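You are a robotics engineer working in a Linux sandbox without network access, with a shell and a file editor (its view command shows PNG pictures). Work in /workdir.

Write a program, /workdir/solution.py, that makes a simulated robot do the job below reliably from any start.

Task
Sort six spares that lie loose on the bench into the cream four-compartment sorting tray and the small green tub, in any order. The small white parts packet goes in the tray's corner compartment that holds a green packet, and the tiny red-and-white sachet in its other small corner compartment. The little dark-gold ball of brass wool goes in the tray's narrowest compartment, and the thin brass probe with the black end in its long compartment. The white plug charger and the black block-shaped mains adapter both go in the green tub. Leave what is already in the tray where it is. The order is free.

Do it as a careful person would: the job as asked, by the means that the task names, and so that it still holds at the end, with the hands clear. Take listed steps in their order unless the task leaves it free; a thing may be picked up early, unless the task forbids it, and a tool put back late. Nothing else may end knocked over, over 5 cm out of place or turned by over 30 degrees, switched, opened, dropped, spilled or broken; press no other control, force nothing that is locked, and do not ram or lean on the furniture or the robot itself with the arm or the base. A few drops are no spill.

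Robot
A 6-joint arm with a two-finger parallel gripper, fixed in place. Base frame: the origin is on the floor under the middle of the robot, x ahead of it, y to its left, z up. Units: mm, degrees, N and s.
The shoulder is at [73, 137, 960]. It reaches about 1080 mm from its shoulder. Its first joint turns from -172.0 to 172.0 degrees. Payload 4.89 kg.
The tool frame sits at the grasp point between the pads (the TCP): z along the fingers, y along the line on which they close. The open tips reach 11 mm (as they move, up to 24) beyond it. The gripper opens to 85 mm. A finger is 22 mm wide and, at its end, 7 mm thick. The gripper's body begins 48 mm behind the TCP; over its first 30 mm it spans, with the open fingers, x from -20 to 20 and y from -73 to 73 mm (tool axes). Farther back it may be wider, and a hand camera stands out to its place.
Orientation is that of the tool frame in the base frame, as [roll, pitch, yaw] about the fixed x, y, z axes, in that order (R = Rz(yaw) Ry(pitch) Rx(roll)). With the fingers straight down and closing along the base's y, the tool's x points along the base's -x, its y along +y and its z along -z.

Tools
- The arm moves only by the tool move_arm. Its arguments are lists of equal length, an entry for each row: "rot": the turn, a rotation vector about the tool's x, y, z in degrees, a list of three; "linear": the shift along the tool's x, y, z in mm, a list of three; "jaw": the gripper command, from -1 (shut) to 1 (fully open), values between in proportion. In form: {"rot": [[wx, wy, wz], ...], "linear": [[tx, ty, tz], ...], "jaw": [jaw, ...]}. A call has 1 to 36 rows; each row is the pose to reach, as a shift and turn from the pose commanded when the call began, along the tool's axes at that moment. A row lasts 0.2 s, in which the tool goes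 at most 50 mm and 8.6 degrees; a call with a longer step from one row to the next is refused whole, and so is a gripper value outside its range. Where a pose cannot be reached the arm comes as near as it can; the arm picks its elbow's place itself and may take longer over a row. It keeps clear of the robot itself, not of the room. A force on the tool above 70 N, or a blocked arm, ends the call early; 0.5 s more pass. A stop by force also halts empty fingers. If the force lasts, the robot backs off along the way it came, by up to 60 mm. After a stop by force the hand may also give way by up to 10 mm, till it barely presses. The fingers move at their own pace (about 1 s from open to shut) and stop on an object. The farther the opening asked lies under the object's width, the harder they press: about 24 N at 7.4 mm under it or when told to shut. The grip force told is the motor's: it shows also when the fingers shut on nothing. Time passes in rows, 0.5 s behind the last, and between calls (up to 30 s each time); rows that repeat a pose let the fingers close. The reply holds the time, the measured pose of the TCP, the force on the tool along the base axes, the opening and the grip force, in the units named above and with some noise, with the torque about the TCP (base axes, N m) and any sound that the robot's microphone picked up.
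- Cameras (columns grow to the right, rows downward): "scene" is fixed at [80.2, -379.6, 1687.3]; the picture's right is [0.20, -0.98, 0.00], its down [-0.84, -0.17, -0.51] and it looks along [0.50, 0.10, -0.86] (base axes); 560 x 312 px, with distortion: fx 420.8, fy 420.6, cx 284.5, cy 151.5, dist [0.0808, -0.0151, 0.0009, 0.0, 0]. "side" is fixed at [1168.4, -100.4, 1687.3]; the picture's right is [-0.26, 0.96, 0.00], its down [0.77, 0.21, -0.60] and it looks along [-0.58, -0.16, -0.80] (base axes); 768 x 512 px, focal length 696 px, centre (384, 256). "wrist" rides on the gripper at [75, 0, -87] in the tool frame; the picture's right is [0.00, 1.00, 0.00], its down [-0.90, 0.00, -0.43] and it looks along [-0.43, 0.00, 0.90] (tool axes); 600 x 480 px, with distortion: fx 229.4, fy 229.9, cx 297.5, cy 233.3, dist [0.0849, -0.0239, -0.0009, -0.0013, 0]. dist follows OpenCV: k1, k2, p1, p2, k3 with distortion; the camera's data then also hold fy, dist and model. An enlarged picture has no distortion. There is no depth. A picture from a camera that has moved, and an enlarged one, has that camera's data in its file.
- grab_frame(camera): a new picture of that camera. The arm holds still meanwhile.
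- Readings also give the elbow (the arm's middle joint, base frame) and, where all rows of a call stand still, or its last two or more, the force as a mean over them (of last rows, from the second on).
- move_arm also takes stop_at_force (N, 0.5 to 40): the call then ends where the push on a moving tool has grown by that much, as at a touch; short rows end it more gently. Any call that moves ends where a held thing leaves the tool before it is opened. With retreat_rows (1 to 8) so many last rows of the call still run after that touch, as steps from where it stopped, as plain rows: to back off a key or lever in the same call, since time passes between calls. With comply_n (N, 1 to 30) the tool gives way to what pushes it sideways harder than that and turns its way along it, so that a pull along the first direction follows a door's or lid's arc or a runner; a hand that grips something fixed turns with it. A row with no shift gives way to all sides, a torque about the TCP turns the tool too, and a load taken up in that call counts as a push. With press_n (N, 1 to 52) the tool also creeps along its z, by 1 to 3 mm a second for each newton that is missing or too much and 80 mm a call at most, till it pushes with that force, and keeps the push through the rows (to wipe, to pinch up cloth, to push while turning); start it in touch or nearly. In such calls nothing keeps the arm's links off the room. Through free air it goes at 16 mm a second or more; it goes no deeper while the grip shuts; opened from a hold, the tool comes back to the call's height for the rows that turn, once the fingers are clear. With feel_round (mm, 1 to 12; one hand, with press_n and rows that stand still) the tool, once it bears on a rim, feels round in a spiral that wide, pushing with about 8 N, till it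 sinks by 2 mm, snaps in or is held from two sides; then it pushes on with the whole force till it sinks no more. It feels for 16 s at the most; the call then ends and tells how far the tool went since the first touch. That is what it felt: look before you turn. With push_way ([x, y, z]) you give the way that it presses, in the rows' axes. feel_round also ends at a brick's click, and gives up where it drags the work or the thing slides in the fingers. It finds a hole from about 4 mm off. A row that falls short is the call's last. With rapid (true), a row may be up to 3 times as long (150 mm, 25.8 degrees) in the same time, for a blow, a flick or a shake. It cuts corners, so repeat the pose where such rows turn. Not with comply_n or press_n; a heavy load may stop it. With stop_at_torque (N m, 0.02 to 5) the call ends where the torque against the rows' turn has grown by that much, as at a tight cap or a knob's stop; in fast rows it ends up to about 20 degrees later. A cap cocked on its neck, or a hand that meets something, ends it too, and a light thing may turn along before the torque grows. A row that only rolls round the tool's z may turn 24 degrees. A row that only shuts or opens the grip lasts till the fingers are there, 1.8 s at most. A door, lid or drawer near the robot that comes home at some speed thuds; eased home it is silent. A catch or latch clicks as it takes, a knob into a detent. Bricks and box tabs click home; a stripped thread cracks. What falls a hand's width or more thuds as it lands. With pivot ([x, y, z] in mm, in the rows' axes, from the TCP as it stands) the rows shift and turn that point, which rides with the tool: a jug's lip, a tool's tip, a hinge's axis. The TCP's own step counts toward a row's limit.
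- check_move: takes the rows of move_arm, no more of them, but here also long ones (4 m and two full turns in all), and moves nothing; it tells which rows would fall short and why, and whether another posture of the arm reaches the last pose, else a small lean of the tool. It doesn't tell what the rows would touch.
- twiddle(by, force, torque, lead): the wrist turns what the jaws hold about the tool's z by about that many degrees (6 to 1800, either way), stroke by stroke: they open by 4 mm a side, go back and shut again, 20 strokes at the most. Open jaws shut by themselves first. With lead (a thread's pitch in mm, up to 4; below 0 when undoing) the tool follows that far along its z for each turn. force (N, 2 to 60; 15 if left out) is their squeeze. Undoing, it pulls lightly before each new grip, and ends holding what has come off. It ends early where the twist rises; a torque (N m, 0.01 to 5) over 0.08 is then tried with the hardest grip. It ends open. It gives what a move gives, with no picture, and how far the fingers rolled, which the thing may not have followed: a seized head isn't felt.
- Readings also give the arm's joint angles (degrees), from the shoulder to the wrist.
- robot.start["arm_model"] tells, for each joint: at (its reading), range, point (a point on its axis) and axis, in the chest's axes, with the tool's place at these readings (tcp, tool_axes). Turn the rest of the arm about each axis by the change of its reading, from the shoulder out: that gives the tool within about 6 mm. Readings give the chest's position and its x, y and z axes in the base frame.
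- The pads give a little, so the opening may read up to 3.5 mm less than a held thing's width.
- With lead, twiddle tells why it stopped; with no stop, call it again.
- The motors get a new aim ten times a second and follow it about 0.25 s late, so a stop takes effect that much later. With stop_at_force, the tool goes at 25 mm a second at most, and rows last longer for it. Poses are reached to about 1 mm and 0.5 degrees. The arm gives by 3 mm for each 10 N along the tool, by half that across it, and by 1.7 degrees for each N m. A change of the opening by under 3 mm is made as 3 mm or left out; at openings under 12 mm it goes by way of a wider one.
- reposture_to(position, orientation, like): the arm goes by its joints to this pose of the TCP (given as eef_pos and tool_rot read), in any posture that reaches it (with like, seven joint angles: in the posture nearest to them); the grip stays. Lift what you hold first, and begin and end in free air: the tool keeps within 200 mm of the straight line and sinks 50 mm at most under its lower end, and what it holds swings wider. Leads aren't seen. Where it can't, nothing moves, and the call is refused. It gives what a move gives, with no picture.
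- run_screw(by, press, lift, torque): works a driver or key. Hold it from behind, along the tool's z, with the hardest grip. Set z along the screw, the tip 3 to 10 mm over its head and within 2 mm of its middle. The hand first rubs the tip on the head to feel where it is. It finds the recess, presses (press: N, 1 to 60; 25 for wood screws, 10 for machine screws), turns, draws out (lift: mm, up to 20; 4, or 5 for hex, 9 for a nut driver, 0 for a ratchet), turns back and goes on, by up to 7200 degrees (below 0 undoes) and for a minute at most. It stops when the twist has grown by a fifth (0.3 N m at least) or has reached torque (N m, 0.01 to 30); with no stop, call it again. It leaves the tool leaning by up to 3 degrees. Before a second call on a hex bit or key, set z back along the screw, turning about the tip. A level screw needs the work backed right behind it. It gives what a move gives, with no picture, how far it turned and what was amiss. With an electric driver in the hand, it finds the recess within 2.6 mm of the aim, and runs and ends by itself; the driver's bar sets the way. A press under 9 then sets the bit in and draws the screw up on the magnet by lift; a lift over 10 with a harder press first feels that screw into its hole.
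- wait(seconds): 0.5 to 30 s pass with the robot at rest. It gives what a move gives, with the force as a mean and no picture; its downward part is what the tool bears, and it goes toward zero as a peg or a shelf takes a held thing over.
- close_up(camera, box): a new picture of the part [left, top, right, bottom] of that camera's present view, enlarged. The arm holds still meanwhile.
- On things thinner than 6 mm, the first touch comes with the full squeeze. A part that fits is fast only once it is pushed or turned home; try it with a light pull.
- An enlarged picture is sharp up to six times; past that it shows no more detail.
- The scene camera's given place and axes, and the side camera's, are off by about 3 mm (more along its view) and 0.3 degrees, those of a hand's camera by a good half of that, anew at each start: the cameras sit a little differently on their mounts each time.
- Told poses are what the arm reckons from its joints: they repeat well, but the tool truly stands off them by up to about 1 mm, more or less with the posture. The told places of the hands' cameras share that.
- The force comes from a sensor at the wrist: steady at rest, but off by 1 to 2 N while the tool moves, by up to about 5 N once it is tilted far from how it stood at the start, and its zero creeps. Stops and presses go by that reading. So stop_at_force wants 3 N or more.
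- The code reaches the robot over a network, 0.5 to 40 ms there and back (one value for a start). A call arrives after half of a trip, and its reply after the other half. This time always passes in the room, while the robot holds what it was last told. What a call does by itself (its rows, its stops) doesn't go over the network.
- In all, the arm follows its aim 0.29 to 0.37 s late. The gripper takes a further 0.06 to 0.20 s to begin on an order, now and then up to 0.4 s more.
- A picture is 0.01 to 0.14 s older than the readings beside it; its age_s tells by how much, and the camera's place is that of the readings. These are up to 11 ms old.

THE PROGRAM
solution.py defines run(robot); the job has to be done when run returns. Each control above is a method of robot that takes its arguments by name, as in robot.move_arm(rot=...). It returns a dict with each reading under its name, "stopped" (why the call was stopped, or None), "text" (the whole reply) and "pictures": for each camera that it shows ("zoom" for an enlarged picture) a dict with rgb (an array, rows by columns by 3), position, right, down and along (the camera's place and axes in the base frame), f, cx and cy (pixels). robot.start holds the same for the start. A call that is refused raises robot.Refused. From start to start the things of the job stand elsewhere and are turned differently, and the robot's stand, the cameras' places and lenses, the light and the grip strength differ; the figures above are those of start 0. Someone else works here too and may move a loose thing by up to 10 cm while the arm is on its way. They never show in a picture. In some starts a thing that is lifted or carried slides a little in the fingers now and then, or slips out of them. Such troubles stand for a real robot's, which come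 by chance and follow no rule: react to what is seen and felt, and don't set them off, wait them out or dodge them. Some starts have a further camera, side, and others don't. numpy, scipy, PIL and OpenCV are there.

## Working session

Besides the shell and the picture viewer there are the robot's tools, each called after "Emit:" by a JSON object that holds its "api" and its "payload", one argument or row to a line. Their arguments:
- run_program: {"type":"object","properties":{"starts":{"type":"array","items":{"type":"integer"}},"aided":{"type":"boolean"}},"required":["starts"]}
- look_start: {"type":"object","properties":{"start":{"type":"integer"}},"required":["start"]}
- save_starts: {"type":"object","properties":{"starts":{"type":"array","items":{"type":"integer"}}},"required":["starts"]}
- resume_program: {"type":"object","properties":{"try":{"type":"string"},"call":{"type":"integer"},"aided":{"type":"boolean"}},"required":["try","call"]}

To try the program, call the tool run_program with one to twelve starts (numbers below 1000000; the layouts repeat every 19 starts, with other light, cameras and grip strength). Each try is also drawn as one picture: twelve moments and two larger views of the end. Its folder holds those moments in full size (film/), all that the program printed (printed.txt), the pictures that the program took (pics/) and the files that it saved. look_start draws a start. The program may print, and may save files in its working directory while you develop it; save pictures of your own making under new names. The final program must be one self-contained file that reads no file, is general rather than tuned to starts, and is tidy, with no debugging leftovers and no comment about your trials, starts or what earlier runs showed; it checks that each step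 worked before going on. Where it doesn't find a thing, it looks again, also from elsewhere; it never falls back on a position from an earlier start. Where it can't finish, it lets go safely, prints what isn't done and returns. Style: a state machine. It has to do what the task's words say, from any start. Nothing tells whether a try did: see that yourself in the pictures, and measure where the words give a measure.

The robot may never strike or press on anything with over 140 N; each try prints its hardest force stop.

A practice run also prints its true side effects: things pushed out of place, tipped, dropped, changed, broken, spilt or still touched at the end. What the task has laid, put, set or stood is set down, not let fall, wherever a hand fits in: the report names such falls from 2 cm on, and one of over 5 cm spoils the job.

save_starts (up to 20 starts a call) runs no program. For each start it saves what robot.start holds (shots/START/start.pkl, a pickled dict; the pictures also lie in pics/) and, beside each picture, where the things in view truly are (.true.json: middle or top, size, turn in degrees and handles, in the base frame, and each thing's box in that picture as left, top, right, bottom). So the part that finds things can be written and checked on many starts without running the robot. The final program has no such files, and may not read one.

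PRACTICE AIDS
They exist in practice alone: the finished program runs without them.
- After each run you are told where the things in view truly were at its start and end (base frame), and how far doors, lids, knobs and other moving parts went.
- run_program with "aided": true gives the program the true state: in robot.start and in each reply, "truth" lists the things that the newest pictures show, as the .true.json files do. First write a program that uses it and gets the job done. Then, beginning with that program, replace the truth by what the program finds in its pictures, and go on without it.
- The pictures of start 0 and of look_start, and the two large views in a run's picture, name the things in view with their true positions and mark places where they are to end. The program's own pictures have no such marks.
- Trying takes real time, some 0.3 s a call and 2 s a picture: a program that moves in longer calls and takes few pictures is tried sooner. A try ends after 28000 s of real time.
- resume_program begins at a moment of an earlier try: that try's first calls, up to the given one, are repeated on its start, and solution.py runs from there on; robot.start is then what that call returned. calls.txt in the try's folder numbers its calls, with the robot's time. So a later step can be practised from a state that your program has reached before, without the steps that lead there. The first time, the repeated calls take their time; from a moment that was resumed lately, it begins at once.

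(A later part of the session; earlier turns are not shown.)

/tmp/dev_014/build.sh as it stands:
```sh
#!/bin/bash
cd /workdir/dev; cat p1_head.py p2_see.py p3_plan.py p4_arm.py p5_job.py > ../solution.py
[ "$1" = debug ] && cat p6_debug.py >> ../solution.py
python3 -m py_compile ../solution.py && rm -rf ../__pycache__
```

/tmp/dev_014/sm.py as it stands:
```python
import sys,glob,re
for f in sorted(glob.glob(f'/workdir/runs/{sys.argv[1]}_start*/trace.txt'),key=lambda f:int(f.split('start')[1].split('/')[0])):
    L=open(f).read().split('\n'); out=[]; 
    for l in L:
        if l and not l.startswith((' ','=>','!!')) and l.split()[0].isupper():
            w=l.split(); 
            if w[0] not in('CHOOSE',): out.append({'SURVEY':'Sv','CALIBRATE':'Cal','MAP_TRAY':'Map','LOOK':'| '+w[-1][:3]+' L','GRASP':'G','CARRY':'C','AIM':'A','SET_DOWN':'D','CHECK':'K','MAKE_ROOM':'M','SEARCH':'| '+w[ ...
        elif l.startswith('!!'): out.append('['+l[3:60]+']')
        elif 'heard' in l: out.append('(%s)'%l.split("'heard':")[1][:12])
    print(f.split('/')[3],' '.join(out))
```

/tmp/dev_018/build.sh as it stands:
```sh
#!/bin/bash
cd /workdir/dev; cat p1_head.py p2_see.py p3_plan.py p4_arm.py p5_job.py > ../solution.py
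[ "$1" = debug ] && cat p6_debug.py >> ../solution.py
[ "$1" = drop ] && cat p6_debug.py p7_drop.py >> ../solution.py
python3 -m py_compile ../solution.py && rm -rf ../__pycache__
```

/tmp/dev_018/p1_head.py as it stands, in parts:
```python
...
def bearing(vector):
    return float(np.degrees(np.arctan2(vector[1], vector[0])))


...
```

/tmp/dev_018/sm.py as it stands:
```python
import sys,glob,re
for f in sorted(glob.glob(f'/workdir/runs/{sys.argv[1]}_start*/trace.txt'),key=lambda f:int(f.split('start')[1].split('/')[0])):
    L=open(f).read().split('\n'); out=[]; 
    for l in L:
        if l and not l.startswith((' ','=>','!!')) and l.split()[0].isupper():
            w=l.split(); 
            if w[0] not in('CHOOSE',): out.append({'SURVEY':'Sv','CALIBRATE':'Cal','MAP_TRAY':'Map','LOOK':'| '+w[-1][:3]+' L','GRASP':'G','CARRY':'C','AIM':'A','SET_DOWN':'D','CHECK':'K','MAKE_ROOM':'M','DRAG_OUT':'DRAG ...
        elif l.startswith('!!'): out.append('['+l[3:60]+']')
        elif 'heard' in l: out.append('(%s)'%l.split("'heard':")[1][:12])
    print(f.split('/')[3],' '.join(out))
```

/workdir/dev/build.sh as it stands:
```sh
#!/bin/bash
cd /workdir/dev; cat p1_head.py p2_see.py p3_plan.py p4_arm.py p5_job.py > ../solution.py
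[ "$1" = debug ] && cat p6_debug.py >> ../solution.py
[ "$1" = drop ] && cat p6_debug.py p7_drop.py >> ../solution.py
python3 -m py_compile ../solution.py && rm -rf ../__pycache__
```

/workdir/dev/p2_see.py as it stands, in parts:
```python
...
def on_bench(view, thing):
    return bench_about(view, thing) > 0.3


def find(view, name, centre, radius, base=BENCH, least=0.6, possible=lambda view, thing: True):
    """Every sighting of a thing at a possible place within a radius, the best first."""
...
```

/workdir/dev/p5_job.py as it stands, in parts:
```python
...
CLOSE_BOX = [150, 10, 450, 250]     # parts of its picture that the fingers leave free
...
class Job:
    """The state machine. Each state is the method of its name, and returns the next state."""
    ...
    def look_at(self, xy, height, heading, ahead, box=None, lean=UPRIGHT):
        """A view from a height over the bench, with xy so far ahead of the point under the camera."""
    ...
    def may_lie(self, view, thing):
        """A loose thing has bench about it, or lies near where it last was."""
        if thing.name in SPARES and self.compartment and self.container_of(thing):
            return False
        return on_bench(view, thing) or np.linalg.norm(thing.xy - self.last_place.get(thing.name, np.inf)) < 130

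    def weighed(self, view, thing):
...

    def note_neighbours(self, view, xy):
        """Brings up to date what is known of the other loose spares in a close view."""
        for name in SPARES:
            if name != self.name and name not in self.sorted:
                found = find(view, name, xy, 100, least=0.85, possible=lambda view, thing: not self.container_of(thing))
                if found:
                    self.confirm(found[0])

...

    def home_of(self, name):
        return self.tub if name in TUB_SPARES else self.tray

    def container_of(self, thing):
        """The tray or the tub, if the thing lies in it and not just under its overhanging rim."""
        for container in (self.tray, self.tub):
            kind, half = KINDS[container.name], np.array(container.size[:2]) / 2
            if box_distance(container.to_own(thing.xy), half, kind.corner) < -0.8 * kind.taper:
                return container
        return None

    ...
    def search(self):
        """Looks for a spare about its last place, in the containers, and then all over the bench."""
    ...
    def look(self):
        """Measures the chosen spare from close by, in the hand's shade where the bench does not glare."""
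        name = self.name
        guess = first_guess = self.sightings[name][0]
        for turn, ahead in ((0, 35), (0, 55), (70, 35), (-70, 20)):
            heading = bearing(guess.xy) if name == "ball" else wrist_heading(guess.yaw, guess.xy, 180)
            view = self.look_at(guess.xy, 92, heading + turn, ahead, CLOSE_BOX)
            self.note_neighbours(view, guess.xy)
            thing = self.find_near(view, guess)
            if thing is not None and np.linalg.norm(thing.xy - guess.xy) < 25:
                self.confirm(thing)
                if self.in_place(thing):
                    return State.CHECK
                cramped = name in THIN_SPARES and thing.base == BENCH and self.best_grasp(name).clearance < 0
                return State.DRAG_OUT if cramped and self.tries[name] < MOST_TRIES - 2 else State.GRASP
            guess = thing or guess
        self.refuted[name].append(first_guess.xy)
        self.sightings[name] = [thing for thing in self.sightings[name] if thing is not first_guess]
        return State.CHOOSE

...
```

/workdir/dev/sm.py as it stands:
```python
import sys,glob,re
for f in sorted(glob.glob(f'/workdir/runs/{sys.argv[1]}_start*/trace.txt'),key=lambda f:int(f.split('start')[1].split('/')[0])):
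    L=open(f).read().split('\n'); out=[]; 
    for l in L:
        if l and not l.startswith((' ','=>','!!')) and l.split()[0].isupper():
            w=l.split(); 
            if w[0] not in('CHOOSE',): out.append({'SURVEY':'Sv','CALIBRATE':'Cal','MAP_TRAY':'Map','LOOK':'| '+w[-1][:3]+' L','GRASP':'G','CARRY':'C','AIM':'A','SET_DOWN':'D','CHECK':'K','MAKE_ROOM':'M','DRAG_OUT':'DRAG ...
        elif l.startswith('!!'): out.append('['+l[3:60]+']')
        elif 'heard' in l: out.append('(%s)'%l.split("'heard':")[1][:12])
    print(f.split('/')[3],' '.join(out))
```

```bash
cd /workdir; python3 dev/sm.py 026; grep -v "check every\|pic " runs/026_start123/trace.txt | grep -n "" | awk -F'[][]' '{print}' | cut -c1-140 | grep -v "^[0-9]*:  [0-9]* t[0-9]* mv[0-9]*[GP]" | head -150
```

```text
026_start123 Sv Cal Map | ada SEARCH | pac SEARCH | pro L G C A D K | bal L G C A D K | pac L K [the packet is not seen in its place] | pac SEARCH | pac L | pac L | pac SEARCH | pac L | ada L K | cha L | cha SEARCH | cha L K | sac L DRAG | sac L G [the fingers shut to 15.9 mm, not on the sachet] | sac L G C A D K | pac SEARCH | pac L | pac L | pac SEARCH | pac L | pac L | pac SEARCH FINAL_CHECK FINISH [not done: packet]
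1:SURVEY None
2:  1 t249 mv7 [704.0, -235.6, 1059.7] g84.8/0.0N F[-0.8, 0.0, -0.2]  
3:  3 t251 mv7 [726.3, -240.6, 1080.0] g84.8/0.1N F[-1.1, -0.5, -1.2]  
4:  6 t260 mv7 [615.7, -453.2, 1081.0] g84.8/0.0N F[-1.0, -0.9, -0.9]  
5:  8 t268 mv7 [447.4, -328.0, 1079.7] g84.8/0.1N F[-0.5, -0.3, -0.1]  
6:  10 t276 mv6 [527.1, -174.2, 1079.5] g84.8/0.0N F[-0.5, -0.7, -0.1]  
7:  13 t282 mv13 [455.4, -614.5, 1079.8] g84.8/0.0N F[-1.3, -0.7, -1.5]  
8:  16 t289 mv18 [766.7, -18.3, 1076.6] g84.8/0.1N F[-1.0, -0.8, -1.1]  
9:  18 t292 mv7 [554.4, 25.7, 1079.8] g84.8/0.0N F[-0.3, -0.1, -0.1]  
10:  20 t298 mv15 [297.9, -467.1, 1082.3] g84.8/0.0N F[-0.6, 0.2, 0.3]  
11:=> tray(687.5,-494.6,y36,h25,b750,s0.98) tub(777.6,-71.1,y226,h40,b750,s0.89) adapter:none charger(727.9,-367.4,y152,h36,b750,s0.35) pack
12:CALIBRATE None
13:  23 t304 mv18 [817.6, -111.4, 861.9] g84.8/0.1N F[-0.7, -0.4, 0.0]  
14:  26 t306 mv7 [783.7, -134.8, 875.3] g84.8/0.0N F[-0.5, 0.1, -0.2]  
15:  29 t309 mv13 [793.8, -70.8, 875.3] g84.8/0.1N F[-0.9, -0.4, 0.2]  
16:  32 t311 mv3 [851.9, -76.4, 874.8] g84.8/0.1N F[-0.8, -0.2, -0.2]  
17:  35 t314 mv13 [793.4, -6.9, 875.0] g84.8/0.1N F[-0.6, 0.0, -0.1]  
18:=> [-1.4 -1.4  2. ] tub(777.8,-71.1,y225,h40,b750,s0.99) [cpu 0.5]
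19:MAP_TRAY None
20:  38 t319 mv20 [712.7, -526.9, 951.5] g84.8/0.1N F[-0.7, 0.0, -0.2]  
21:=> tray(686.2,-497.4,y36,h25,b750,s0.86) {'packet': 'first corner', 'sachet': 'second corner', 'ball': 'narrow', 'probe': 'long'} [cpu 0.
22:CHOOSE None
23:SEARCH adapter
24:  41 t322 mv12 [818.1, -110.5, 865.2] g84.8/0.1N F[-0.5, -0.5, 0.0]  
25:=> ['adapter(796.9,-51.4,y135,h26,b752,s0.86)'] true [797.0, -51.0, 765.0] 135.0 [cpu 0.2]
26:CHOOSE adapter
27:SEARCH packet
28:  44 t326 mv13 [709.3, -529.4, 948.0] g84.8/0.2N F[-0.3, -0.5, -0.4]  
29:=> ['packet(590.5,-493.0,y126,h17,b752,s0.90)'] true [590.0, -492.0, 761.0] -54.0 [cpu 0.4]
30:CHOOSE packet
31:LOOK probe
32:  46 t329 mv10 [689.7, -204.4, 841.1] g84.8/0.1N F[-0.8, -0.8, 0.0]  
33:=> ['probe(658.6,-178.4,y135,h8,b750,s1.00)'] true [655.0, -174.0, 754.0] -135.0 [cpu 1.0]
34:GRASP probe
35:  48 t331 mv3 [658.4, -178.6, 825.2] g23.6/0.1N F[-0.3, 0.0, 0.0]  
38:  51 t337 mv2 [658.8, -178.3, 775.7] g23.6/0.1N F[-0.7, -0.4, 0.2]  
39:  52 t339 mv3 [658.8, -178.3, 775.8] g7.2/41.4N F[-0.3, -0.4, 0.2]  
40:=> along 0 open 24 cross False cost 0.0 mid [ 0.2 -0.  20.4] [cpu 0.1]
41:CARRY probe
42:  54 t341 mv4 [659.2, -179.2, 819.2] g7.2/42.0N F[-0.6, -0.5, -0.6] inhand [ 6.  0. 22.] tilt 90  
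43:  55 t343 mv9 [565.9, -398.9, 818.8] g7.2/41.8N F[-0.7, 0.1, 0.1] inhand [ 6.  0. 22.] tilt 90  
44:  56 t345 mv8 [688.6, -564.1, 820.0] g7.2/41.4N F[-0.6, 0.0, 0.2] inhand [ 6. -0. 22.] tilt 90  
45:=> [[687.4, -565.0], 6.2, [0.0, -0.0], 752.0] [cpu 0.3]
46:AIM probe
47:=> mid [ 0.2 -0.  20.4] [cpu 0.1]
48:SET_DOWN probe
49:  58 t347 mv2 [687.2, -565.2, 818.9] g7.2/42.1N F[-0.3, -0.3, -0.3] inhand [ 6. -0. 22.] tilt 90  
52:  61 t354 mv3 [687.9, -565.3, 777.8] g14.4/0.0N F[-0.5, -0.3, 0.6] inhand [ 6. -0. 22.] tilt 90  
53:  62 t356 mv7 [687.6, -565.0, 822.3] g14.4/0.0N F[-0.4, 0.1, 0.1]  
54:CHECK probe
55:  64 t357 mv2 [687.6, -565.0, 840.6] g14.4/0.0N F[-0.2, -0.1, -0.1]  
56:  65 t360 mv10 [709.8, -528.3, 949.7] g85.2/0.1N F[-0.2, -0.2, 0.2]  
57:=> probe(687.8,-566.3,y6,h8,b752,s0.98) true [682.0, -566.0, 756.0] -84.0 t90; tub(777.6,-71.1,y225,h40,b750,s0.99) tray(686.0,-497.2,y36
58:CHOOSE probe
59:LOOK ball
60:  67 t363 mv9 [563.5, -293.6, 841.4] g85.2/0.0N F[-0.6, -0.7, 0.4]  
61:=> ['ball(528.4,-275.6,y18,h21,b750,s0.99)'] true [528.0, -274.0, 760.0] -125.0 [cpu 0.9]
62:GRASP ball
63:  69 t365 mv3 [528.6, -274.6, 825.3] g37.6/0.0N F[-0.3, -0.6, -0.5]  
64:  70 t366 mv2 [528.4, -275.6, 825.2] g37.6/0.1N F[-0.6, -0.1, 0.2]  
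67:  73 t374 mv3 [528.4, -276.6, 776.1] g20.8/41.4N F[-0.7, -0.3, 0.6]  
68:=> along 0 open 37 cross False cost 0.0 mid [ 0.5  0.  15.7] [cpu 0.1]
69:CARRY ball
70:  74 t375 mv4 [528.2, -276.6, 821.2] g20.8/42.2N F[-0.4, 0.0, -0.4] inhand [ 1. -0. 16.] tilt 0  
71:  75 t378 mv11 [592.3, -379.0, 820.2] g20.8/42.0N F[-0.6, -0.4, 0.3] inhand [ 2. -0. 16.] tilt 1  
72:  76 t380 mv4 [643.8, -450.6, 821.2] g20.8/41.7N F[-0.5, 0.3, -0.1] inhand [ 2.  1. 16.] tilt 1  
73:=> [[642.8, -450.7], 36.1, [0.0, -0.0], 752.0] [cpu 0.4]
74:AIM ball
75:=> mid [ 0.5  0.  15.7] [cpu 0.1]
76:SET_DOWN ball
77:  78 t381 mv2 [642.5, -450.5, 821.2] g20.8/42.2N F[-0.4, -0.1, 0.0] inhand [ 1.  0. 15.] tilt 0  
80:  81 t388 mv3 [643.4, -450.1, 778.5] g25.2/0.0N F[-0.4, -0.1, 0.0] inhand [ 2.  0. 16.] tilt 0  
81:  82 t390 mv7 [643.3, -449.8, 823.4] g25.2/0.0N F[-0.5, -0.3, -0.4]  
82:CHECK ball
83:  84 t391 mv2 [643.3, -449.7, 840.0] g25.2/0.0N F[-1.1, -0.5, -0.6]  
84:  85 t395 mv14 [708.8, -529.9, 949.6] g85.2/0.0N F[-0.8, 0.1, 0.1]  
85:=> ball(640.6,-451.0,y-4,h21,b752,s1.00) true [642.0, -451.0, 763.0] -60.0 t0; tub(777.6,-71.1,y225,h40,b750,s0.99) tray(686.2,-497.4,y36
86:CHOOSE ball
87:LOOK packet
88:  88 t396 mv5 [614.5, -524.6, 841.7] g85.2/0.2N F[0.0, 0.0, 0.1]  
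89:=> ['packet(589.5,-492.6,y127,h17,b752,s0.74)'] true [590.0, -492.0, 761.0] -54.0 [cpu 1.6]
90:CHECK packet
91:  91 t400 mv5 [710.3, -529.7, 950.0] g85.2/0.0N F[-0.5, 0.0, 0.2]  
92:  94 t401 mv2 [709.2, -529.7, 949.9] g85.2/0.1N F[-0.4, -0.2, -0.1]  
93:!! the packet is not seen in its place
94:=> None true [590.0, -492.0, 761.0] -54.0 t0; tub(777.6,-71.1,y225,h40,b750,s0.99) tray(686.0,-497.4,y36,h25,b750,s0.86) [cpu 0.8]
95:CHOOSE packet
96:SEARCH packet
97:  97 t403 mv5 [602.6, -456.2, 970.7] g85.2/0.0N F[-0.4, -0.1, 0.2]  
98:  100 t405 mv4 [615.5, -561.4, 969.7] g85.2/0.1N F[-0.4, -0.2, -0.1]  
99:  103 t408 mv4 [710.1, -529.1, 950.1] g85.2/0.0N F[-0.7, 0.0, -0.1]  
100:  106 t411 mv13 [816.4, -110.0, 865.7] g85.2/0.1N F[-0.8, -0.5, 0.3]  
101:  109 t414 mv9 [708.4, -291.4, 1080.3] g85.2/0.1N F[-1.0, -0.3, -1.3]  
102:  112 t417 mv7 [582.4, -495.1, 1079.4] g85.2/0.0N F[-1.1, -0.5, -1.2]  
103:  114 t420 mv7 [423.0, -358.2, 1079.8] g85.2/0.1N F[-0.5, -0.8, -0.4]  
104:  116 t423 mv6 [514.4, -211.7, 1078.8] g85.2/0.0N F[-0.7, -0.3, 0.1]  
105:  119 t427 mv13 [412.6, -644.2, 1080.1] g85.2/0.0N F[-1.2, -0.2, -0.8]  
106:  122 t432 mv18 [760.8, -69.5, 1080.9] g85.2/0.0N F[-1.3, -0.4, -1.7]  
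107:  124 t434 mv7 [554.0, -14.2, 1079.7] g85.2/0.1N F[0.2, -0.3, -0.4]  
108:  126 t439 mv15 [264.6, -486.7, 1080.2] g85.2/0.0N F[-0.4, 0.1, -0.5]  
109:=> ['packet(529.0,-344.5,y228,h17,b750,s0.52)', 'packet(465.0,-127.9,y45,h17,b750,s0.47)'] true [590.0, -492.0, 761.0] -54.0 [cpu 7.6]
110:CHOOSE packet
111:LOOK packet
112:  128 t442 mv12 [502.9, -375.2, 841.4] g85.2/0.0N F[-0.6, 0.0, -0.5]  
113:  130 t444 mv2 [515.2, -359.2, 842.5] g85.2/0.1N F[-0.5, -0.5, -0.1]  
114:  132 t447 mv12 [547.8, -380.6, 841.2] g85.2/0.0N F[-0.5, 0.0, 0.1]  
115:  134 t452 mv21 [478.0, -323.7, 842.2] g85.2/0.0N F[-0.4, -0.5, -0.6]  
116:=> ['packet(465.0,-127.9,y45,h17,b750,s0.47)'] true [590.0, -492.0, 761.0] -54.0 [cpu 2.8]
117:CHOOSE packet
118:LOOK packet
119:  136 t458 mv19 [486.2, -211.5, 842.5] g85.2/0.1N F[-0.2, -0.2, -0.3]  
120:  137 t463 mv19 [493.2, -100.5, 842.0] g85.2/0.0N F[-0.3, -0.8, -0.2]  
121:  139 t464 mv2 [479.4, -113.2, 842.1] g85.2/0.0N F[-0.6, 0.2, 0.0]  
122:  141 t468 mv12 [448.1, -92.1, 841.5] g85.2/0.0N F[-0.5, -1.1, 0.1]  
123:  143 t475 mv21 [515.1, -150.9, 841.8] g85.2/0.1N F[-0.8, 0.1, -0.1]  
124:=> [] true [590.0, -492.0, 761.0] -54.0 [cpu 4.1]
125:CHOOSE packet
126:SEARCH packet
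127:  145 t478 mv11 [564.4, -485.3, 969.0] g85.2/0.1N F[-0.5, -0.2, -0.2]  
128:  148 t480 mv4 [652.8, -532.2, 970.2] g85.2/0.0N F[-0.7, -0.5, 0.1]  
129:  151 t483 mv4 [709.2, -530.2, 949.9] g85.2/0.1N F[-0.8, -0.2, -0.3]  
130:  154 t487 mv13 [816.8, -108.7, 866.9] g85.2/0.0N F[-0.8, -0.7, 0.2]  
131:  157 t490 mv8 [726.6, -241.7, 1080.6] g85.2/0.1N F[-0.9, -0.6, -1.0]  
132:  160 t493 mv7 [615.9, -452.7, 1079.5] g85.2/0.0N F[-0.8, -0.8, -1.1]  
133:  162 t496 mv7 [447.7, -328.3, 1079.9] g85.2/0.1N F[-0.6, -0.4, -0.3]  
134:  164 t498 mv6 [527.9, -175.1, 1080.7] g85.2/0.0N F[-1.1, -0.6, -0.1]  
135:  167 t502 mv13 [456.3, -614.3, 1080.6] g85.2/0.1N F[-1.5, -0.2, -1.3]  
136:  170 t507 mv18 [764.8, -17.0, 1080.8] g85.2/0.0N F[-0.9, -1.2, -1.1]  
137:  172 t510 mv7 [553.7, 25.4, 1079.8] g85.2/0.0N F[-0.8, -0.4, 0.1]  
138:  174 t514 mv15 [301.6, -468.7, 1082.4] g85.2/0.0N F[-0.7, 0.0, 0.2]  
139:=> ['packet(471.0,-393.0,y70,h17,b750,s0.45)'] true [590.0, -492.0, 761.0] -54.0 [cpu 8.2]
140:CHOOSE packet
141:LOOK packet
142:  176 t517 mv9 [456.8, -430.0, 841.6] g85.2/0.0N F[-0.4, -0.5, 0.0]  
143:  178 t518 mv2 [464.4, -412.8, 841.9] g85.2/0.0N F[-0.8, -0.8, 0.0]  
144:  180 t522 mv12 [501.5, -418.2, 842.4] g85.2/0.0N F[-1.3, 0.0, 0.3]  
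145:  182 t528 mv22 [416.0, -393.5, 842.0] g85.2/0.1N F[-0.3, -0.3, -0.1]  
146:=> [] true [590.0, -492.0, 761.0] -54.0 [cpu 3.7]
147:CHOOSE packet
148:LOOK adapter
149:  185 t534 mv21 [825.1, -79.7, 842.0] g85.2/0.0N F[-1.2, -0.5, -0.2]  
150:=> ['adapter(797.3,-52.1,y135,h26,b752,s0.88)'] true [797.0, -51.0, 765.0] 135.0 [cpu 0.8]
151:CHECK adapter
152:  188 t536 mv2 [816.9, -109.7, 865.3] g85.2/0.0N F[-0.8, -0.1, -0.2]  
153:=> adapter(796.7,-51.6,y135,h26,b752,s0.85) true [797.0, -51.0, 765.0] 135.0 t0; tub(777.6,-71.3,y226,h40,b750,s0.99) tray(685.8,-497.4,
154:CHOOSE adapter
155:LOOK charger
156:  191 t539 mv9 [762.8, -386.5, 843.1] g85.2/0.1N F[-0.5, 0.1, -0.2]  
157:  194 t543 mv2 [746.5, -376.7, 842.8] g85.2/0.1N F[-0.5, -0.4, -0.2]  
158:  197 t547 mv12 [758.1, -340.2, 841.5] g85.2/0.0N F[-0.5, -0.5, -0.2]  
```

View /workdir/runs/026_start123/film.png

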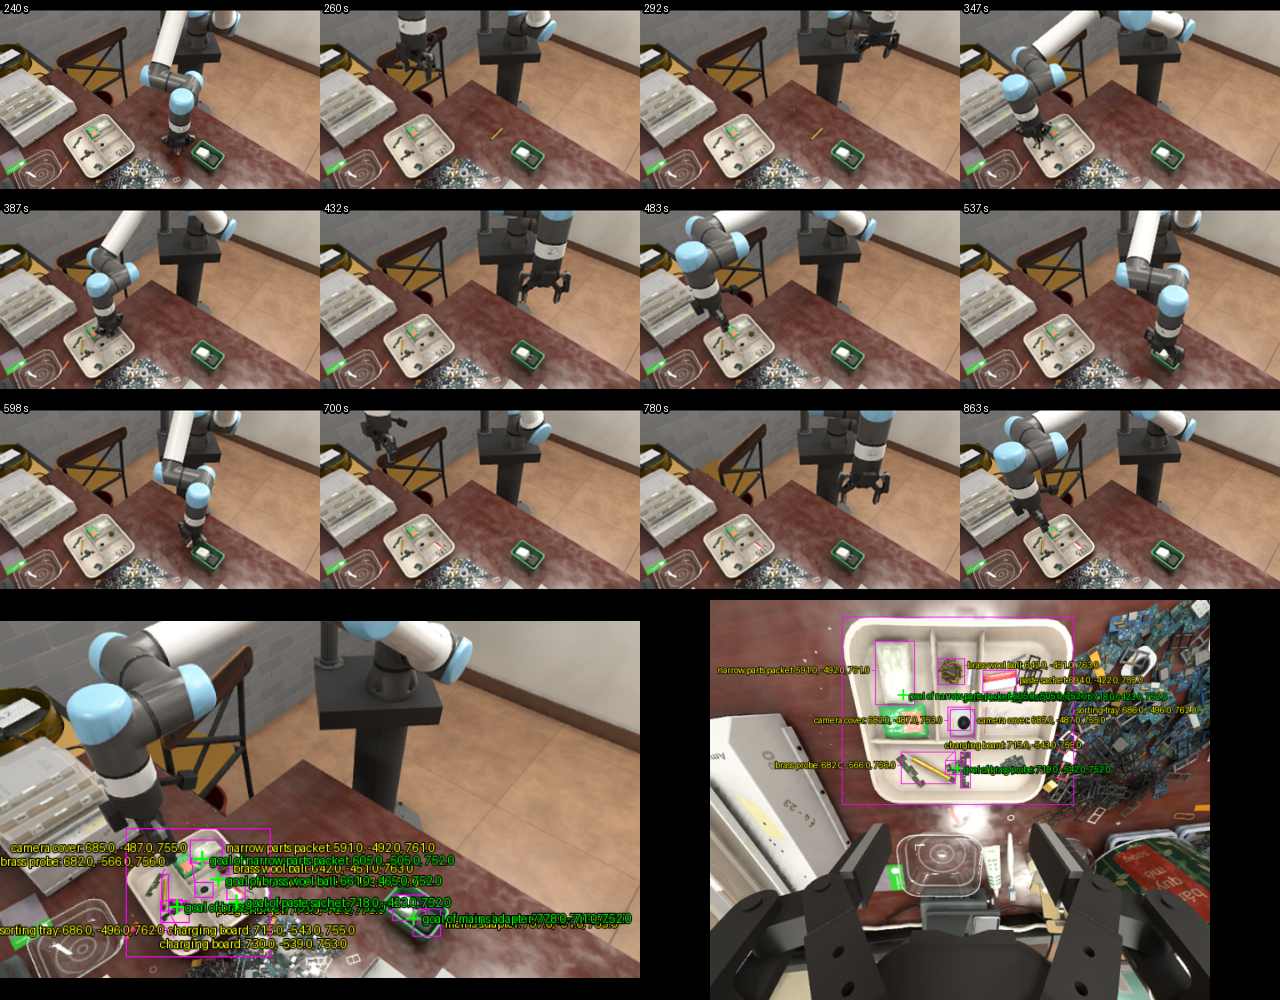

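```bash
cd /workdir; grep -v "check every\|pic " runs/026_start123/trace.txt | awk '/SEARCH packet/{n++} n>=4' | cut -c1-200 | head -75
```

```text
SEARCH packet
  279 t676 mv5 [558.5, -529.4, 970.3] g85.2/0.1N F[-0.4, 0.2, -0.3]  
  282 t679 mv4 [659.3, -488.1, 970.9] g85.2/0.0N F[-1.1, 0.0, 0.2]  
  285 t681 mv4 [708.9, -530.2, 949.2] g85.2/0.0N F[-1.2, 0.2, -0.1]  
  288 t685 mv13 [817.5, -109.3, 866.6] g85.2/0.1N F[-0.8, -0.1, -0.1]  
  291 t688 mv8 [741.2, -190.4, 1079.4] g85.2/0.0N F[-1.1, -0.1, -1.0]  
  294 t691 mv7 [646.3, -409.1, 1079.6] g85.2/0.1N F[-1.3, -0.4, -1.1]  
  296 t694 mv7 [469.1, -296.4, 1080.6] g85.2/0.1N F[-0.8, -0.1, -0.1]  
  298 t697 mv6 [537.4, -136.8, 1079.8] g85.2/0.1N F[-1.0, 0.0, 0.3]  
  301 t700 mv13 [499.3, -581.0, 1080.4] g85.2/0.1N F[-1.4, 0.0, -0.9]  
  304 t706 mv18 [767.7, 34.7, 1080.6] g85.2/0.0N F[-1.3, -0.6, -0.5]  
  306 t708 mv7 [550.8, 63.1, 1080.0] g85.2/0.0N F[-0.5, 0.0, -0.1]  
  308 t713 mv15 [332.5, -445.3, 1082.0] g85.2/0.1N F[-1.1, 0.1, 0.2]  
=> ['packet(101.2,-789.7,y53,h17,b750,s0.42)', 'packet(376.4,-224.0,y226,h17,b750,s0.39)'] true [591.0, -492.0, 761.0] -54.0 [cpu 9.7]
CHOOSE packet
LOOK packet
  311 t717 mv14 [77.7, -822.1, 842.8] g85.2/0.1N F[-0.6, -0.1, 0.1]  
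  314 t718 mv2 [89.7, -806.4, 842.2] g85.2/0.2N F[-1.0, 0.1, -0.4]  
  317 t722 mv12 [122.7, -823.1, 841.8] g85.2/0.2N F[-0.9, -0.1, 0.1]  
  320 t727 mv22 [48.6, -773.2, 841.6] g85.2/0.1N F[-0.8, -0.2, 0.2]  
=> ['packet(376.4,-224.0,y226,h17,b750,s0.39)'] true [591.0, -492.0, 761.0] -54.0 [cpu 0.7]
CHOOSE packet
LOOK packet
  322 t732 mv19 [231.8, -477.3, 842.7] g85.2/0.0N F[-1.2, -5.4, -0.4]  
  323 t736 mv18 [403.8, -194.7, 844.3] g85.2/0.0N F[-0.8, -0.4, -0.1]  
  325 t737 mv2 [390.2, -209.3, 841.6] g85.2/0.0N F[-0.6, 0.2, 0.6]  
  327 t741 mv12 [359.1, -188.1, 841.8] g85.2/0.0N F[-0.7, -0.1, 0.2]  
  329 t744 mv12 [394.5, -218.8, 842.3] g85.2/0.1N F[-1.1, 0.1, 0.0]  
  330 t747 mv11 [426.7, -245.6, 842.2] g85.2/0.1N F[-0.9, -0.3, 0.3]  
=> [] true [591.0, -492.0, 761.0] -54.0 [cpu 1.4]
CHOOSE packet
SEARCH packet
  333 t750 mv11 [588.6, -559.2, 970.6] g85.2/0.0N F[-0.9, 0.0, -0.3]  
  336 t752 mv4 [628.6, -457.2, 970.7] g85.2/0.0N F[-0.9, -0.2, 0.2]  
  339 t754 mv4 [710.5, -529.1, 948.9] g85.2/0.1N F[-0.5, -0.6, 0.0]  
  342 t758 mv13 [818.7, -111.2, 864.1] g85.2/0.1N F[-0.5, -0.5, 0.0]  
  345 t762 mv9 [707.5, -291.3, 1080.0] g85.2/0.1N F[-1.3, -0.6, -1.1]  
  348 t765 mv7 [583.1, -495.5, 1080.4] g85.2/0.0N F[-1.2, -0.4, -1.4]  
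  350 t768 mv7 [423.4, -358.7, 1079.3] g85.2/0.0N F[-0.8, -0.3, -0.1]  
  352 t770 mv6 [513.9, -211.1, 1080.4] g85.2/0.1N F[-0.4, -0.7, -0.4]  
  355 t774 mv13 [411.8, -644.4, 1080.5] g85.2/0.0N F[-1.7, -0.6, -1.2]  
  358 t780 mv18 [761.2, -70.7, 1077.7] g85.2/0.0N F[-1.1, -1.4, -0.8]  
  360 t782 mv7 [554.6, -13.5, 1080.6] g85.2/0.1N F[-0.2, -0.2, 0.1]  
  362 t787 mv15 [267.6, -487.3, 1079.0] g85.2/0.1N F[-0.6, -0.2, -0.2]  
=> ['packet(167.3,-718.1,y48,h17,b750,s0.38)', 'packet(459.7,-132.9,y74,h17,b750,s0.23)'] true [591.0, -492.0, 761.0] -54.0 [cpu 10.0]
CHOOSE packet
LOOK packet
  365 t790 mv12 [140.6, -749.5, 842.8] g85.2/0.0N F[-0.4, -0.1, -0.1]  
  367 t792 mv2 [153.8, -732.9, 842.2] g85.2/0.1N F[-0.9, -0.4, -0.1]  
  370 t795 mv12 [186.5, -753.2, 841.7] g85.2/0.0N F[-1.1, 0.1, -0.3]  
  372 t798 mv12 [149.1, -724.3, 841.9] g85.2/0.1N F[0.0, 0.0, 0.0]  
  373 t801 mv11 [116.7, -697.8, 842.4] g85.2/0.1N F[-0.7, -0.3, -0.1]  
=> ['packet(459.7,-132.9,y74,h17,b750,s0.23)'] true [591.0, -492.0, 761.0] -54.0 [cpu 0.6]
CHOOSE packet
LOOK packet
  375 t805 mv17 [448.0, -170.7, 839.6] g85.2/0.1N F[-0.5, -0.4, -0.3]  
  377 t806 mv2 [454.5, -152.4, 842.1] g85.2/0.1N F[-0.8, -0.5, 0.2]  
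  379 t810 mv12 [492.0, -156.5, 841.7] g85.2/0.0N F[-0.9, 0.1, -0.1]  
  381 t815 mv21 [404.8, -136.4, 842.3] g85.2/0.1N F[-0.5, -0.2, -0.1]  
=> [] true [591.0, -492.0, 761.0] -54.0 [cpu 1.0]
CHOOSE packet
SEARCH packet
  384 t820 mv21 [634.1, -552.8, 969.5] g85.2/0.1N F[-0.9, 0.4, 0.1]  
  386 t822 mv4 [584.9, -463.3, 970.3] g85.2/0.1N F[-0.6, -0.1, -0.1]  
  389 t824 mv5 [709.3, -530.5, 949.7] g85.2/0.1N F[-0.9, -0.2, -0.1]  
  392 t828 mv13 [817.8, -109.9, 866.0] g85.2/0.1N F[-1.0, 0.0, 0.2]  
  395 t831 mv8 [726.8, -241.7, 1079.5] g85.2/0.1N F[-1.2, -0.3, -1.3]  
  398 t834 mv7 [616.5, -453.0, 1080.3] g85.2/0.1N F[-1.3, -0.5, -1.0]  
  400 t836 mv7 [446.2, -328.7, 1079.9] g85.2/0.2N F[-0.7, -0.1, 0.4]  
  402 t839 mv6 [527.6, -174.1, 1080.2] g85.2/0.1N F[-0.8, -0.1, 0.1]  
  405 t843 mv13 [458.0, -615.2, 1078.1] g85.2/0.2N F[-1.2, -0.2, -1.7]  
  408 t848 mv18 [764.6, -17.0, 1078.7] g85.2/0.1N F[-1.3, -0.2, -1.0]  
  410 t851 mv7 [554.0, 24.4, 1081.1] g85.2/0.0N F[-0.9, 0.2, -0.2]  
  412 t855 mv15 [301.0, -467.7, 1079.6] g85.2/0.0N F[-0.8, 0.0, -0.1]  
=> [] true [591.0, -492.0, 761.0] -54.0 [cpu 8.1]
```

```bash
cd /workdir; python3 - <<'E'
import glob,re
import numpy as np
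best=[]
for f in sorted(glob.glob('runs/0[12]*_start*/trace.txt')):
    if not any(k in f for k in('013_','014_','017_','024_')): continue
    L=open(f).read().split('\n')
    l=[x for x in L if x.startswith('=> tray(') and 'tub(' in x]
    if not l: continue
    seen={}
    for n,x,y,s in re.findall(r'(\w+)\(([-\d.]+),([-\d.]+),y[-\d]+,h\d+,b\d+,s([\d.]+)\)',l[0]):
        seen.setdefault(n,(float(s),x,y))
    low={n:v for n,v in seen.items() if v[0]<0.8}
    best+= [v[0] for n,v in seen.items() if n not in('tray','tub')]
    if low: print(f.split('/')[1],low)
print(len(best),np.percentile(best,[0,2,5,10,50]))
E
```

```text
013_start6 {'tray': (0.79, '647.5', '-459.6')}
014_start38 {'tray': (0.74, '724.6', '-533.3')}
014_start42 {'tray': (0.74, '757.9', '-491.5')}
017_start57 {'tray': (0.77, '724.4', '-530.0')}
017_start61 {'tray': (0.64, '756.8', '-497.6')}
017_start65 {'tray': (0.76, '754.2', '-495.6')}
204 [0.82   0.8506 0.8815 0.92   1.    ]
```

```bash
cd /workdir/dev; python3 - <<'E'
s=open('p5_job.py').read()
s=s.replace('''        return on_bench(view, thing) or np.linalg.norm(thing.xy - self.last_place.get(thing.name, np.inf)) < 130
''','''        return on_bench(view, thing) or self.near_last_place(thing)
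''')
s=s.replace('''    def home_of(self, name):
''','''    def near_last_place(self, thing):
        return np.linalg.norm(thing.xy - self.last_place.get(thing.name, np.inf)) < 130

    def home_of(self, name):
''')
s=s.replace('''    def note_neighbours(self, view, xy):
''','''    def safe_to_near(self, thing):
        """A doubtful sighting has to hold from high above it too, as it may be of something beside the bench."""
        if thing.score > 0.7 or self.near_last_place(thing) or self.container_of(thing):
            return True
        view = self.look_at(thing.xy, 300, bearing(thing.xy), 70, CLOSE_BOX)
        return any(np.linalg.norm(found.xy - thing.xy) < 20 and on_bench(view, found)
                   for found in find(view, thing.name, thing.xy, 40))

    def note_neighbours(self, view, xy):
''')
s=s.replace('''        for turn, ahead in ((0, 35), (0, 55), (70, 35), (-70, 20)):
            heading = bearing(guess.xy)''','''        for turn, ahead in ((0, 35), (0, 55), (70, 35), (-70, 20)) if self.safe_to_near(guess) else ():
            heading = bearing(guess.xy)''')
open('p5_job.py','w').write(s)
E
./build.sh debug; cd ..;  awk '/LOOK sachet/{f=1} /CHECK sachet/{f=0} f' runs/026_start123/trace.txt | grep -v "check every" | cut -c1-150 | head -60
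```

```text
LOOK sachet
  213 t568 mv3 [754.3, -129.8, 842.0] g85.2/0.0N F[-0.8, 0.0, 0.0]  
  214 pic 70
  216 t569 mv2 [741.9, -114.6, 842.2] g85.2/0.2N F[-0.9, -0.9, 0.3]  
  217 pic 71
  219 t573 mv12 [764.6, -84.6, 841.6] g85.2/0.2N F[-0.9, -0.3, -0.1]  
  220 pic 72
=> ['sachet(728.3,-103.4,y134,h5,b750,s0.96)'] true [728.0, -104.0, 752.0] 134.0 [cpu 1.4]
DRAG_OUT sachet
  221 t575 mv5 [721.3, -111.5, 825.6] g0.0/27.5N F[-0.6, 0.2, -0.3]  
  222 t576 mv3 [721.3, -111.3, 825.4] g0.0/31.8N F[-0.5, 0.1, 0.1]  
  223 t579 mv13G [720.3, -110.8, 783.6] g0.0/31.7N F[-0.7, -0.2, 0.2]  
  224 t582 mv10G [720.7, -110.9, 779.0] g0.0/31.7N F[-0.8, -0.5, 0.8] stopped in row 8: the force on the tool changed by as much as was asked; the com
  225 t585 mv13P [701.0, -129.7, 778.9] g0.0/32.2N F[0.3, 0.6, 3.3]  
  226 t586 mv6 [700.9, -129.5, 839.0] g0.0/31.9N F[-0.8, -0.4, -0.2]  
LOOK sachet
  228 t590 mv14 [743.3, -146.6, 841.5] g85.2/0.0N F[-0.8, 0.0, -0.4]  
  229 pic 73
=> ['sachet(708.4,-123.0,y134,h5,b750,s0.89)'] true [708.0, -123.0, 752.0] 134.0 [cpu 0.3]
GRASP sachet
  230 t592 mv3 [708.1, -122.2, 825.5] g21.6/0.1N F[-0.7, -0.3, -0.2]  
  231 t596 mv15G [708.5, -123.4, 779.8] g21.6/0.0N F[-0.8, 0.0, 0.2]  
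  232 t598 mv9G [708.7, -123.5, 774.6] g21.6/0.1N F[-0.6, -0.5, -0.1] stopped in row 7: the force on the tool changed by as much as was asked; the com
  233 t599 mv3 [708.7, -123.5, 774.6] g21.6/0.0N F[-1.0, 0.0, 0.2]  
  234 t600 mv5P [708.2, -123.5, 774.6] g20.8/0.0N F[0.5, -0.3, 2.7]  
  235 t603 mv8P [707.8, -123.2, 774.7] g15.9/17.9N F[-0.8, 0.0, 2.5]  
  236 t604 mv4 [708.6, -123.3, 778.8] g15.9/17.5N F[-0.9, 0.1, -0.7]  
  237 wait g15.9/17.3N
  238 t608 mv4 [707.5, -123.3, 774.7] g15.9/17.2N F[-1.0, 0.0, 0.2]  
  239 t610 mv3 [707.5, -123.3, 774.7] g20.8/0.1N F[-0.6, 0.2, 0.2]  
  240 t611 mv5P [707.6, -123.3, 774.4] g20.8/0.1N F[-0.9, 0.4, 2.3]  
  241 t614 mv8P [707.5, -123.4, 774.6] g15.9/17.0N F[-1.3, 0.2, 2.4]  
  242 t615 mv4 [707.6, -123.3, 779.0] g15.9/16.6N F[-1.0, 0.2, -0.4]  
  243 wait g15.9/16.1N
  244 t619 mv4 [707.6, -123.4, 774.5] g15.9/16.3N F[-0.9, 0.3, 0.7]  
  245 t621 mv3 [707.6, -123.4, 774.6] g20.8/0.1N F[-0.6, 0.2, 0.2]  
  246 t622 mv5P [707.6, -123.5, 774.4] g20.8/0.0N F[-0.4, 0.0, 2.4]  
  247 t625 mv8P [707.4, -123.4, 774.5] g15.9/16.5N F[-1.1, 0.7, 2.7]  
  248 t626 mv4 [707.4, -123.4, 778.7] g15.9/16.8N F[-0.9, -0.1, -0.2]  
  249 wait g15.9/16.6N
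  250 t630 mv4 [707.4, -123.2, 774.5] g15.9/16.2N F[-0.9, 0.2, 0.8]  
!! the fingers shut to 15.9 mm, not on the sachet
  251 t631 mv3 [707.4, -123.3, 774.6] g21.6/0.1N F[-1.0, 0.3, 0.1]  
  252 t633 mv3 [707.1, -123.2, 839.9] g21.6/0.1N F[-0.8, 0.1, -0.2]  
CHOOSE sachet
LOOK sachet
  254 t634 mv3 [736.7, -152.2, 841.6] g84.8/0.0N F[-0.8, 0.2, 0.1]  
  255 pic 74
=> ['sachet(707.5,-123.7,y134,h5,b750,s0.86)'] true [707.0, -123.0, 752.0] 134.0 [cpu 0.3]
GRASP sachet
  256 t636 mv3 [707.1, -123.7, 825.0] g25.6/0.1N F[-0.8, -0.1, 0.1]  
  257 t640 mv15G [707.7, -124.1, 780.1] g25.6/0.0N F[-0.9, -0.1, 0.1]  
  258 t642 mv10G [707.8, -124.1, 774.5] g25.6/0.0N F[-0.8, 0.0, 0.3] stopped in row 7: the force on the tool changed by as much as was asked; the comm
  259 t643 mv3 [707.9, -124.1, 774.7] g20.8/0.5N F[-0.6, -0.1, 0.7]  
  260 t645 mv5P [707.8, -123.4, 774.6] g20.8/0.1N F[-1.6, -0.2, 3.1]  
  261 t647 mv8P [707.0, -123.5, 774.9] g15.9/3.4N F[-0.7, -0.3, 0.6]  
  262 t648 mv4 [707.3, -123.5, 779.3] g15.9/3.2N F[-1.1, 0.1, 0.4]  
  263 wait g15.9/3.4N
=> along 0 open 26 cross False cost 1.6 mid [ 0.5  0.  22. ] [cpu 0.1]
CARRY sachet
```

```bash
cd /workdir; ls runs | tail -14; for d in runs/02[0-3]_*; do echo $d; head -c 900 $d/printed.txt; echo; done; python3 - <<'E'
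import glob,re
rows=[]
for f in sorted(glob.glob('/workdir/runs/0[12]*_start*/trace.txt')):
    if not any(k in f for k in('013_','014_','015_','016_','017_','024_','026_')): continue
    L=open(f).read().split('\n')
    for i,l in enumerate(L):
        if l.startswith('CARRY sachet'):
            w=[x for x in L[i-3:i] if 'wait' in x]
            nx=[x for x in L[i:i+14] if 'inhand' in x]
            if w: print(f.split('/')[3],w[0].split('wait')[1],[re.search(r'g[\d.]+/[\d.]+N',x).group(0)+' t'+re.search(r'tilt (\d+)',x).group(1) for x in (nx[0],nx[-1])] if nx else '', 'SLIP' if any('Slipped' in x for x in L[i:i+14]) else '')
E
```

```text
019_start124
020_start119
020_start123
021_start123
022_start123
023_start55
024_start119
024_start123
024_start67
024_start68
024_start69
024_start70
025_start123
026_start123
runs/020_start119
CARRY: Slipped ; the fingers shut to 0.0 mm, not on the probe; all six spares are sorted

runs/020_start123
the fingers shut to 15.6 mm, not on the sachet; all six spares are sorted

runs/021_start123
clock: 241.6
eef_pos: [736.2, -181.9, 828.3]
tool_rot: [180.0, 0.1, 179.2]
ft_force: [-0.8, -0.2, -0.4]
moment: [0.05, -0.11, -0.01]
finger_gap: 15.2
finger_force: 6.7
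joint angles: [-26.1, 38.4, 0.0, 86.2, 124.7, 90.0, -25.3]
elbow: [300.0, -110.1, 1293.1]
joints allow a turn about the tool's z of: [200.0, -150.0]
chest position: [-0.1, 0.1, 960.0]
chest axes: [[1.0, 0.0, 0.0], [0.0, 1.0, 0.0], [0.0, 0.0, 1.0]]
[([735.0, -182.0, 807.0], 8)]

runs/022_start123
clock: 242.8
eef_pos: [704.1, -235.4, 827.6]
tool_rot: [179.9, 0.2, -166.3]
ft_force: [-0.5, -0.1, -0.1]
moment: [0.03, -0.07, 0.0]
finger_gap: 15.9
finger_force: 0.0
joint angles: [-31.4, 36.8, 0.0, 89.2, 126.2, 89.8, -45.1]
elbow: [281.0, -127.1, 1300.1]
joints allow a turn about the tool's z of: [220.0, -130.0]
chest position: [-0.1, 0.1, 960.0]
chest axes: [[1.0, -0.0001, 0.0], [0.0001, 1.0, 0.0], [0.0, 0.0, 1.0]
[([728.0, -104.0, 752.0], 180)]

runs/023_start55

013_start10  g15.6/5.9N ['g15.6/5.9N t2', 'g15.6/5.3N t2'] 
013_start11  g16.0/2.0N ['g16.0/1.5N t0', 'g19.5/0.0N t0'] 
013_start12  g15.6/4.9N ['g15.6/5.3N t0', 'g20.3/0.0N t0'] 
013_start13  g16.0/2.1N ['g16.0/2.6N t1', 'g16.0/2.8N t1'] 
013_start6  g15.6/4.4N ['g15.6/4.9N t2', 'g20.4/0.0N t0'] 
013_start8  g15.5/8.7N ['g15.5/8.9N t0', 'g15.5/8.8N t0'] 
014_start14  g15.6/4.1N ['g15.6/3.9N t0', 'g20.3/0.0N t0'] 
014_start15  g16.0/3.3N ['g16.0/3.2N t1', 'g19.6/0.0N t0'] 
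014_start16  g15.7/9.8N ['g15.7/9.2N t2', 'g20.0/0.1N t0'] 
014_start17  g15.7/9.6N ['g15.2/9.2N t0', 'g19.5/0.1N t0'] 
014_start18  g15.5/2.9N ['g15.5/3.2N t0', 'g20.5/0.0N t0'] 
014_start38  g15.6/7.6N ['g15.6/6.9N t0', 'g20.1/0.1N t0'] 
014_start42  g16.1/2.1N ['g16.1/2.5N t1', 'g19.5/0.1N t0'] 
014_start46  g15.6/6.4N ['g15.6/5.8N t2', 'g15.6/5.9N t2'] 
014_start7  g16.0/2.2N ['g16.0/2.4N t1', 'g19.6/0.1N t1'] 
014_start9  g15.7/3.0N ['g15.7/3.5N t0', 'g20.5/0.1N t0'] 
015_start49  g15.5/3.4N ['g15.5/3.4N t2', 'g19.5/0.0N t0'] 
015_start50  g15.5/4.7N ['g15.5/4.2N t0', 'g20.5/0.0N t0'] 
015_start51  g15.6/3.1N ['g15.6/3.0N t0', 'g15.6/3.3N t1'] 
015_start52  g16.0/4.7N ['g16.0/5.6N t3', 'g28.5/0.1N t56'] SLIP
016_start54  g15.5/3.3N ['g15.5/3.0N t0', 'g27.7/0.1N t0'] SLIP
016_start54  g15.8/12.2N ['g15.8/12.6N t1', 'g15.8/12.3N t1'] 
016_start55  g16.0/4.2N ['g16.0/4.0N t1', 'g27.6/0.0N t0'] SLIP
016_start55  g15.6/7.8N ['g15.6/7.9N t2', 'g15.6/7.1N t2'] 
016_start56  g16.0/3.3N ['g16.0/3.2N t0', 'g27.6/0.0N t0'] SLIP
016_start56  g15.5/2.5N ['g15.5/3.0N t1', 'g15.5/2.7N t1'] 
017_start57  g16.0/2.1N ['g16.0/2.2N t2', 'g16.0/2.2N t2'] 
017_start58  g15.6/5.8N ['g15.6/5.9N t2', 'g20.3/0.0N t0'] 
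017_start59  g15.5/1.9N ['g15.5/2.0N t0', 'g19.5/0.2N t0'] 
017_start60  g15.9/3.4N ['g15.9/3.2N t1', 'g19.5/0.0N t0'] 
017_start61  g16.0/2.2N ['g16.0/2.3N t0', 'g19.6/0.1N t4'] 
017_start62  g16.1/2.8N ['g16.1/2.4N t0', 'g19.6/0.0N t3'] 
017_start63  g15.6/3.0N ['g15.6/3.1N t2', 'g20.3/0.1N t0'] 
017_start64  g15.6/6.1N ['g16.0/6.4N t2', 'g20.3/0.0N t0'] 
017_start65  g16.0/2.7N ['g16.0/2.4N t0', 'g16.0/2.9N t0'] 
017_start66  g16.0/9.1N ['g15.5/9.1N t1', 'g19.9/0.1N t2'] 
024_start119  g15.6/2.8N ['g15.6/2.7N t0', 'g15.6/3.0N t1'] 
024_start123  g15.2/11.1N ['g15.2/11.1N t0', 'g19.6/0.1N t0'] 
024_start67  g16.1/2.7N ['g16.1/2.6N t2', 'g19.6/0.0N t0'] 
024_start68  g15.9/2.0N ['g15.9/1.7N t0', 'g19.7/0.1N t0'] 
024_start69  g16.0/5.2N ['g16.0/5.4N t1', 'g15.5/5.4N t1'] 
024_start70  g15.5/4.6N ['g15.5/4.6N t0', 'g15.5/4.4N t0'] 
026_start123  g15.9/3.4N ['g15.9/3.0N t177', 'g19.6/0.2N t180'] 
```

```bash
cd /workdir/dev; cat > p8_putback.py <<'E'


def has_moved(view, container): return True
_w=Job.weighed
_safe=Job.safe_to_near
def _s(self,thing):
    r=_safe(self,replace(thing,score=0.5)); print('safe',thing.name,r); return r
Job.safe_to_near=_s
E
cat p1_head.py p2_see.py p3_plan.py p4_arm.py p5_job.py p6_debug.py p8_putback.py > ../solution.py
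```

```text
(no output)
```

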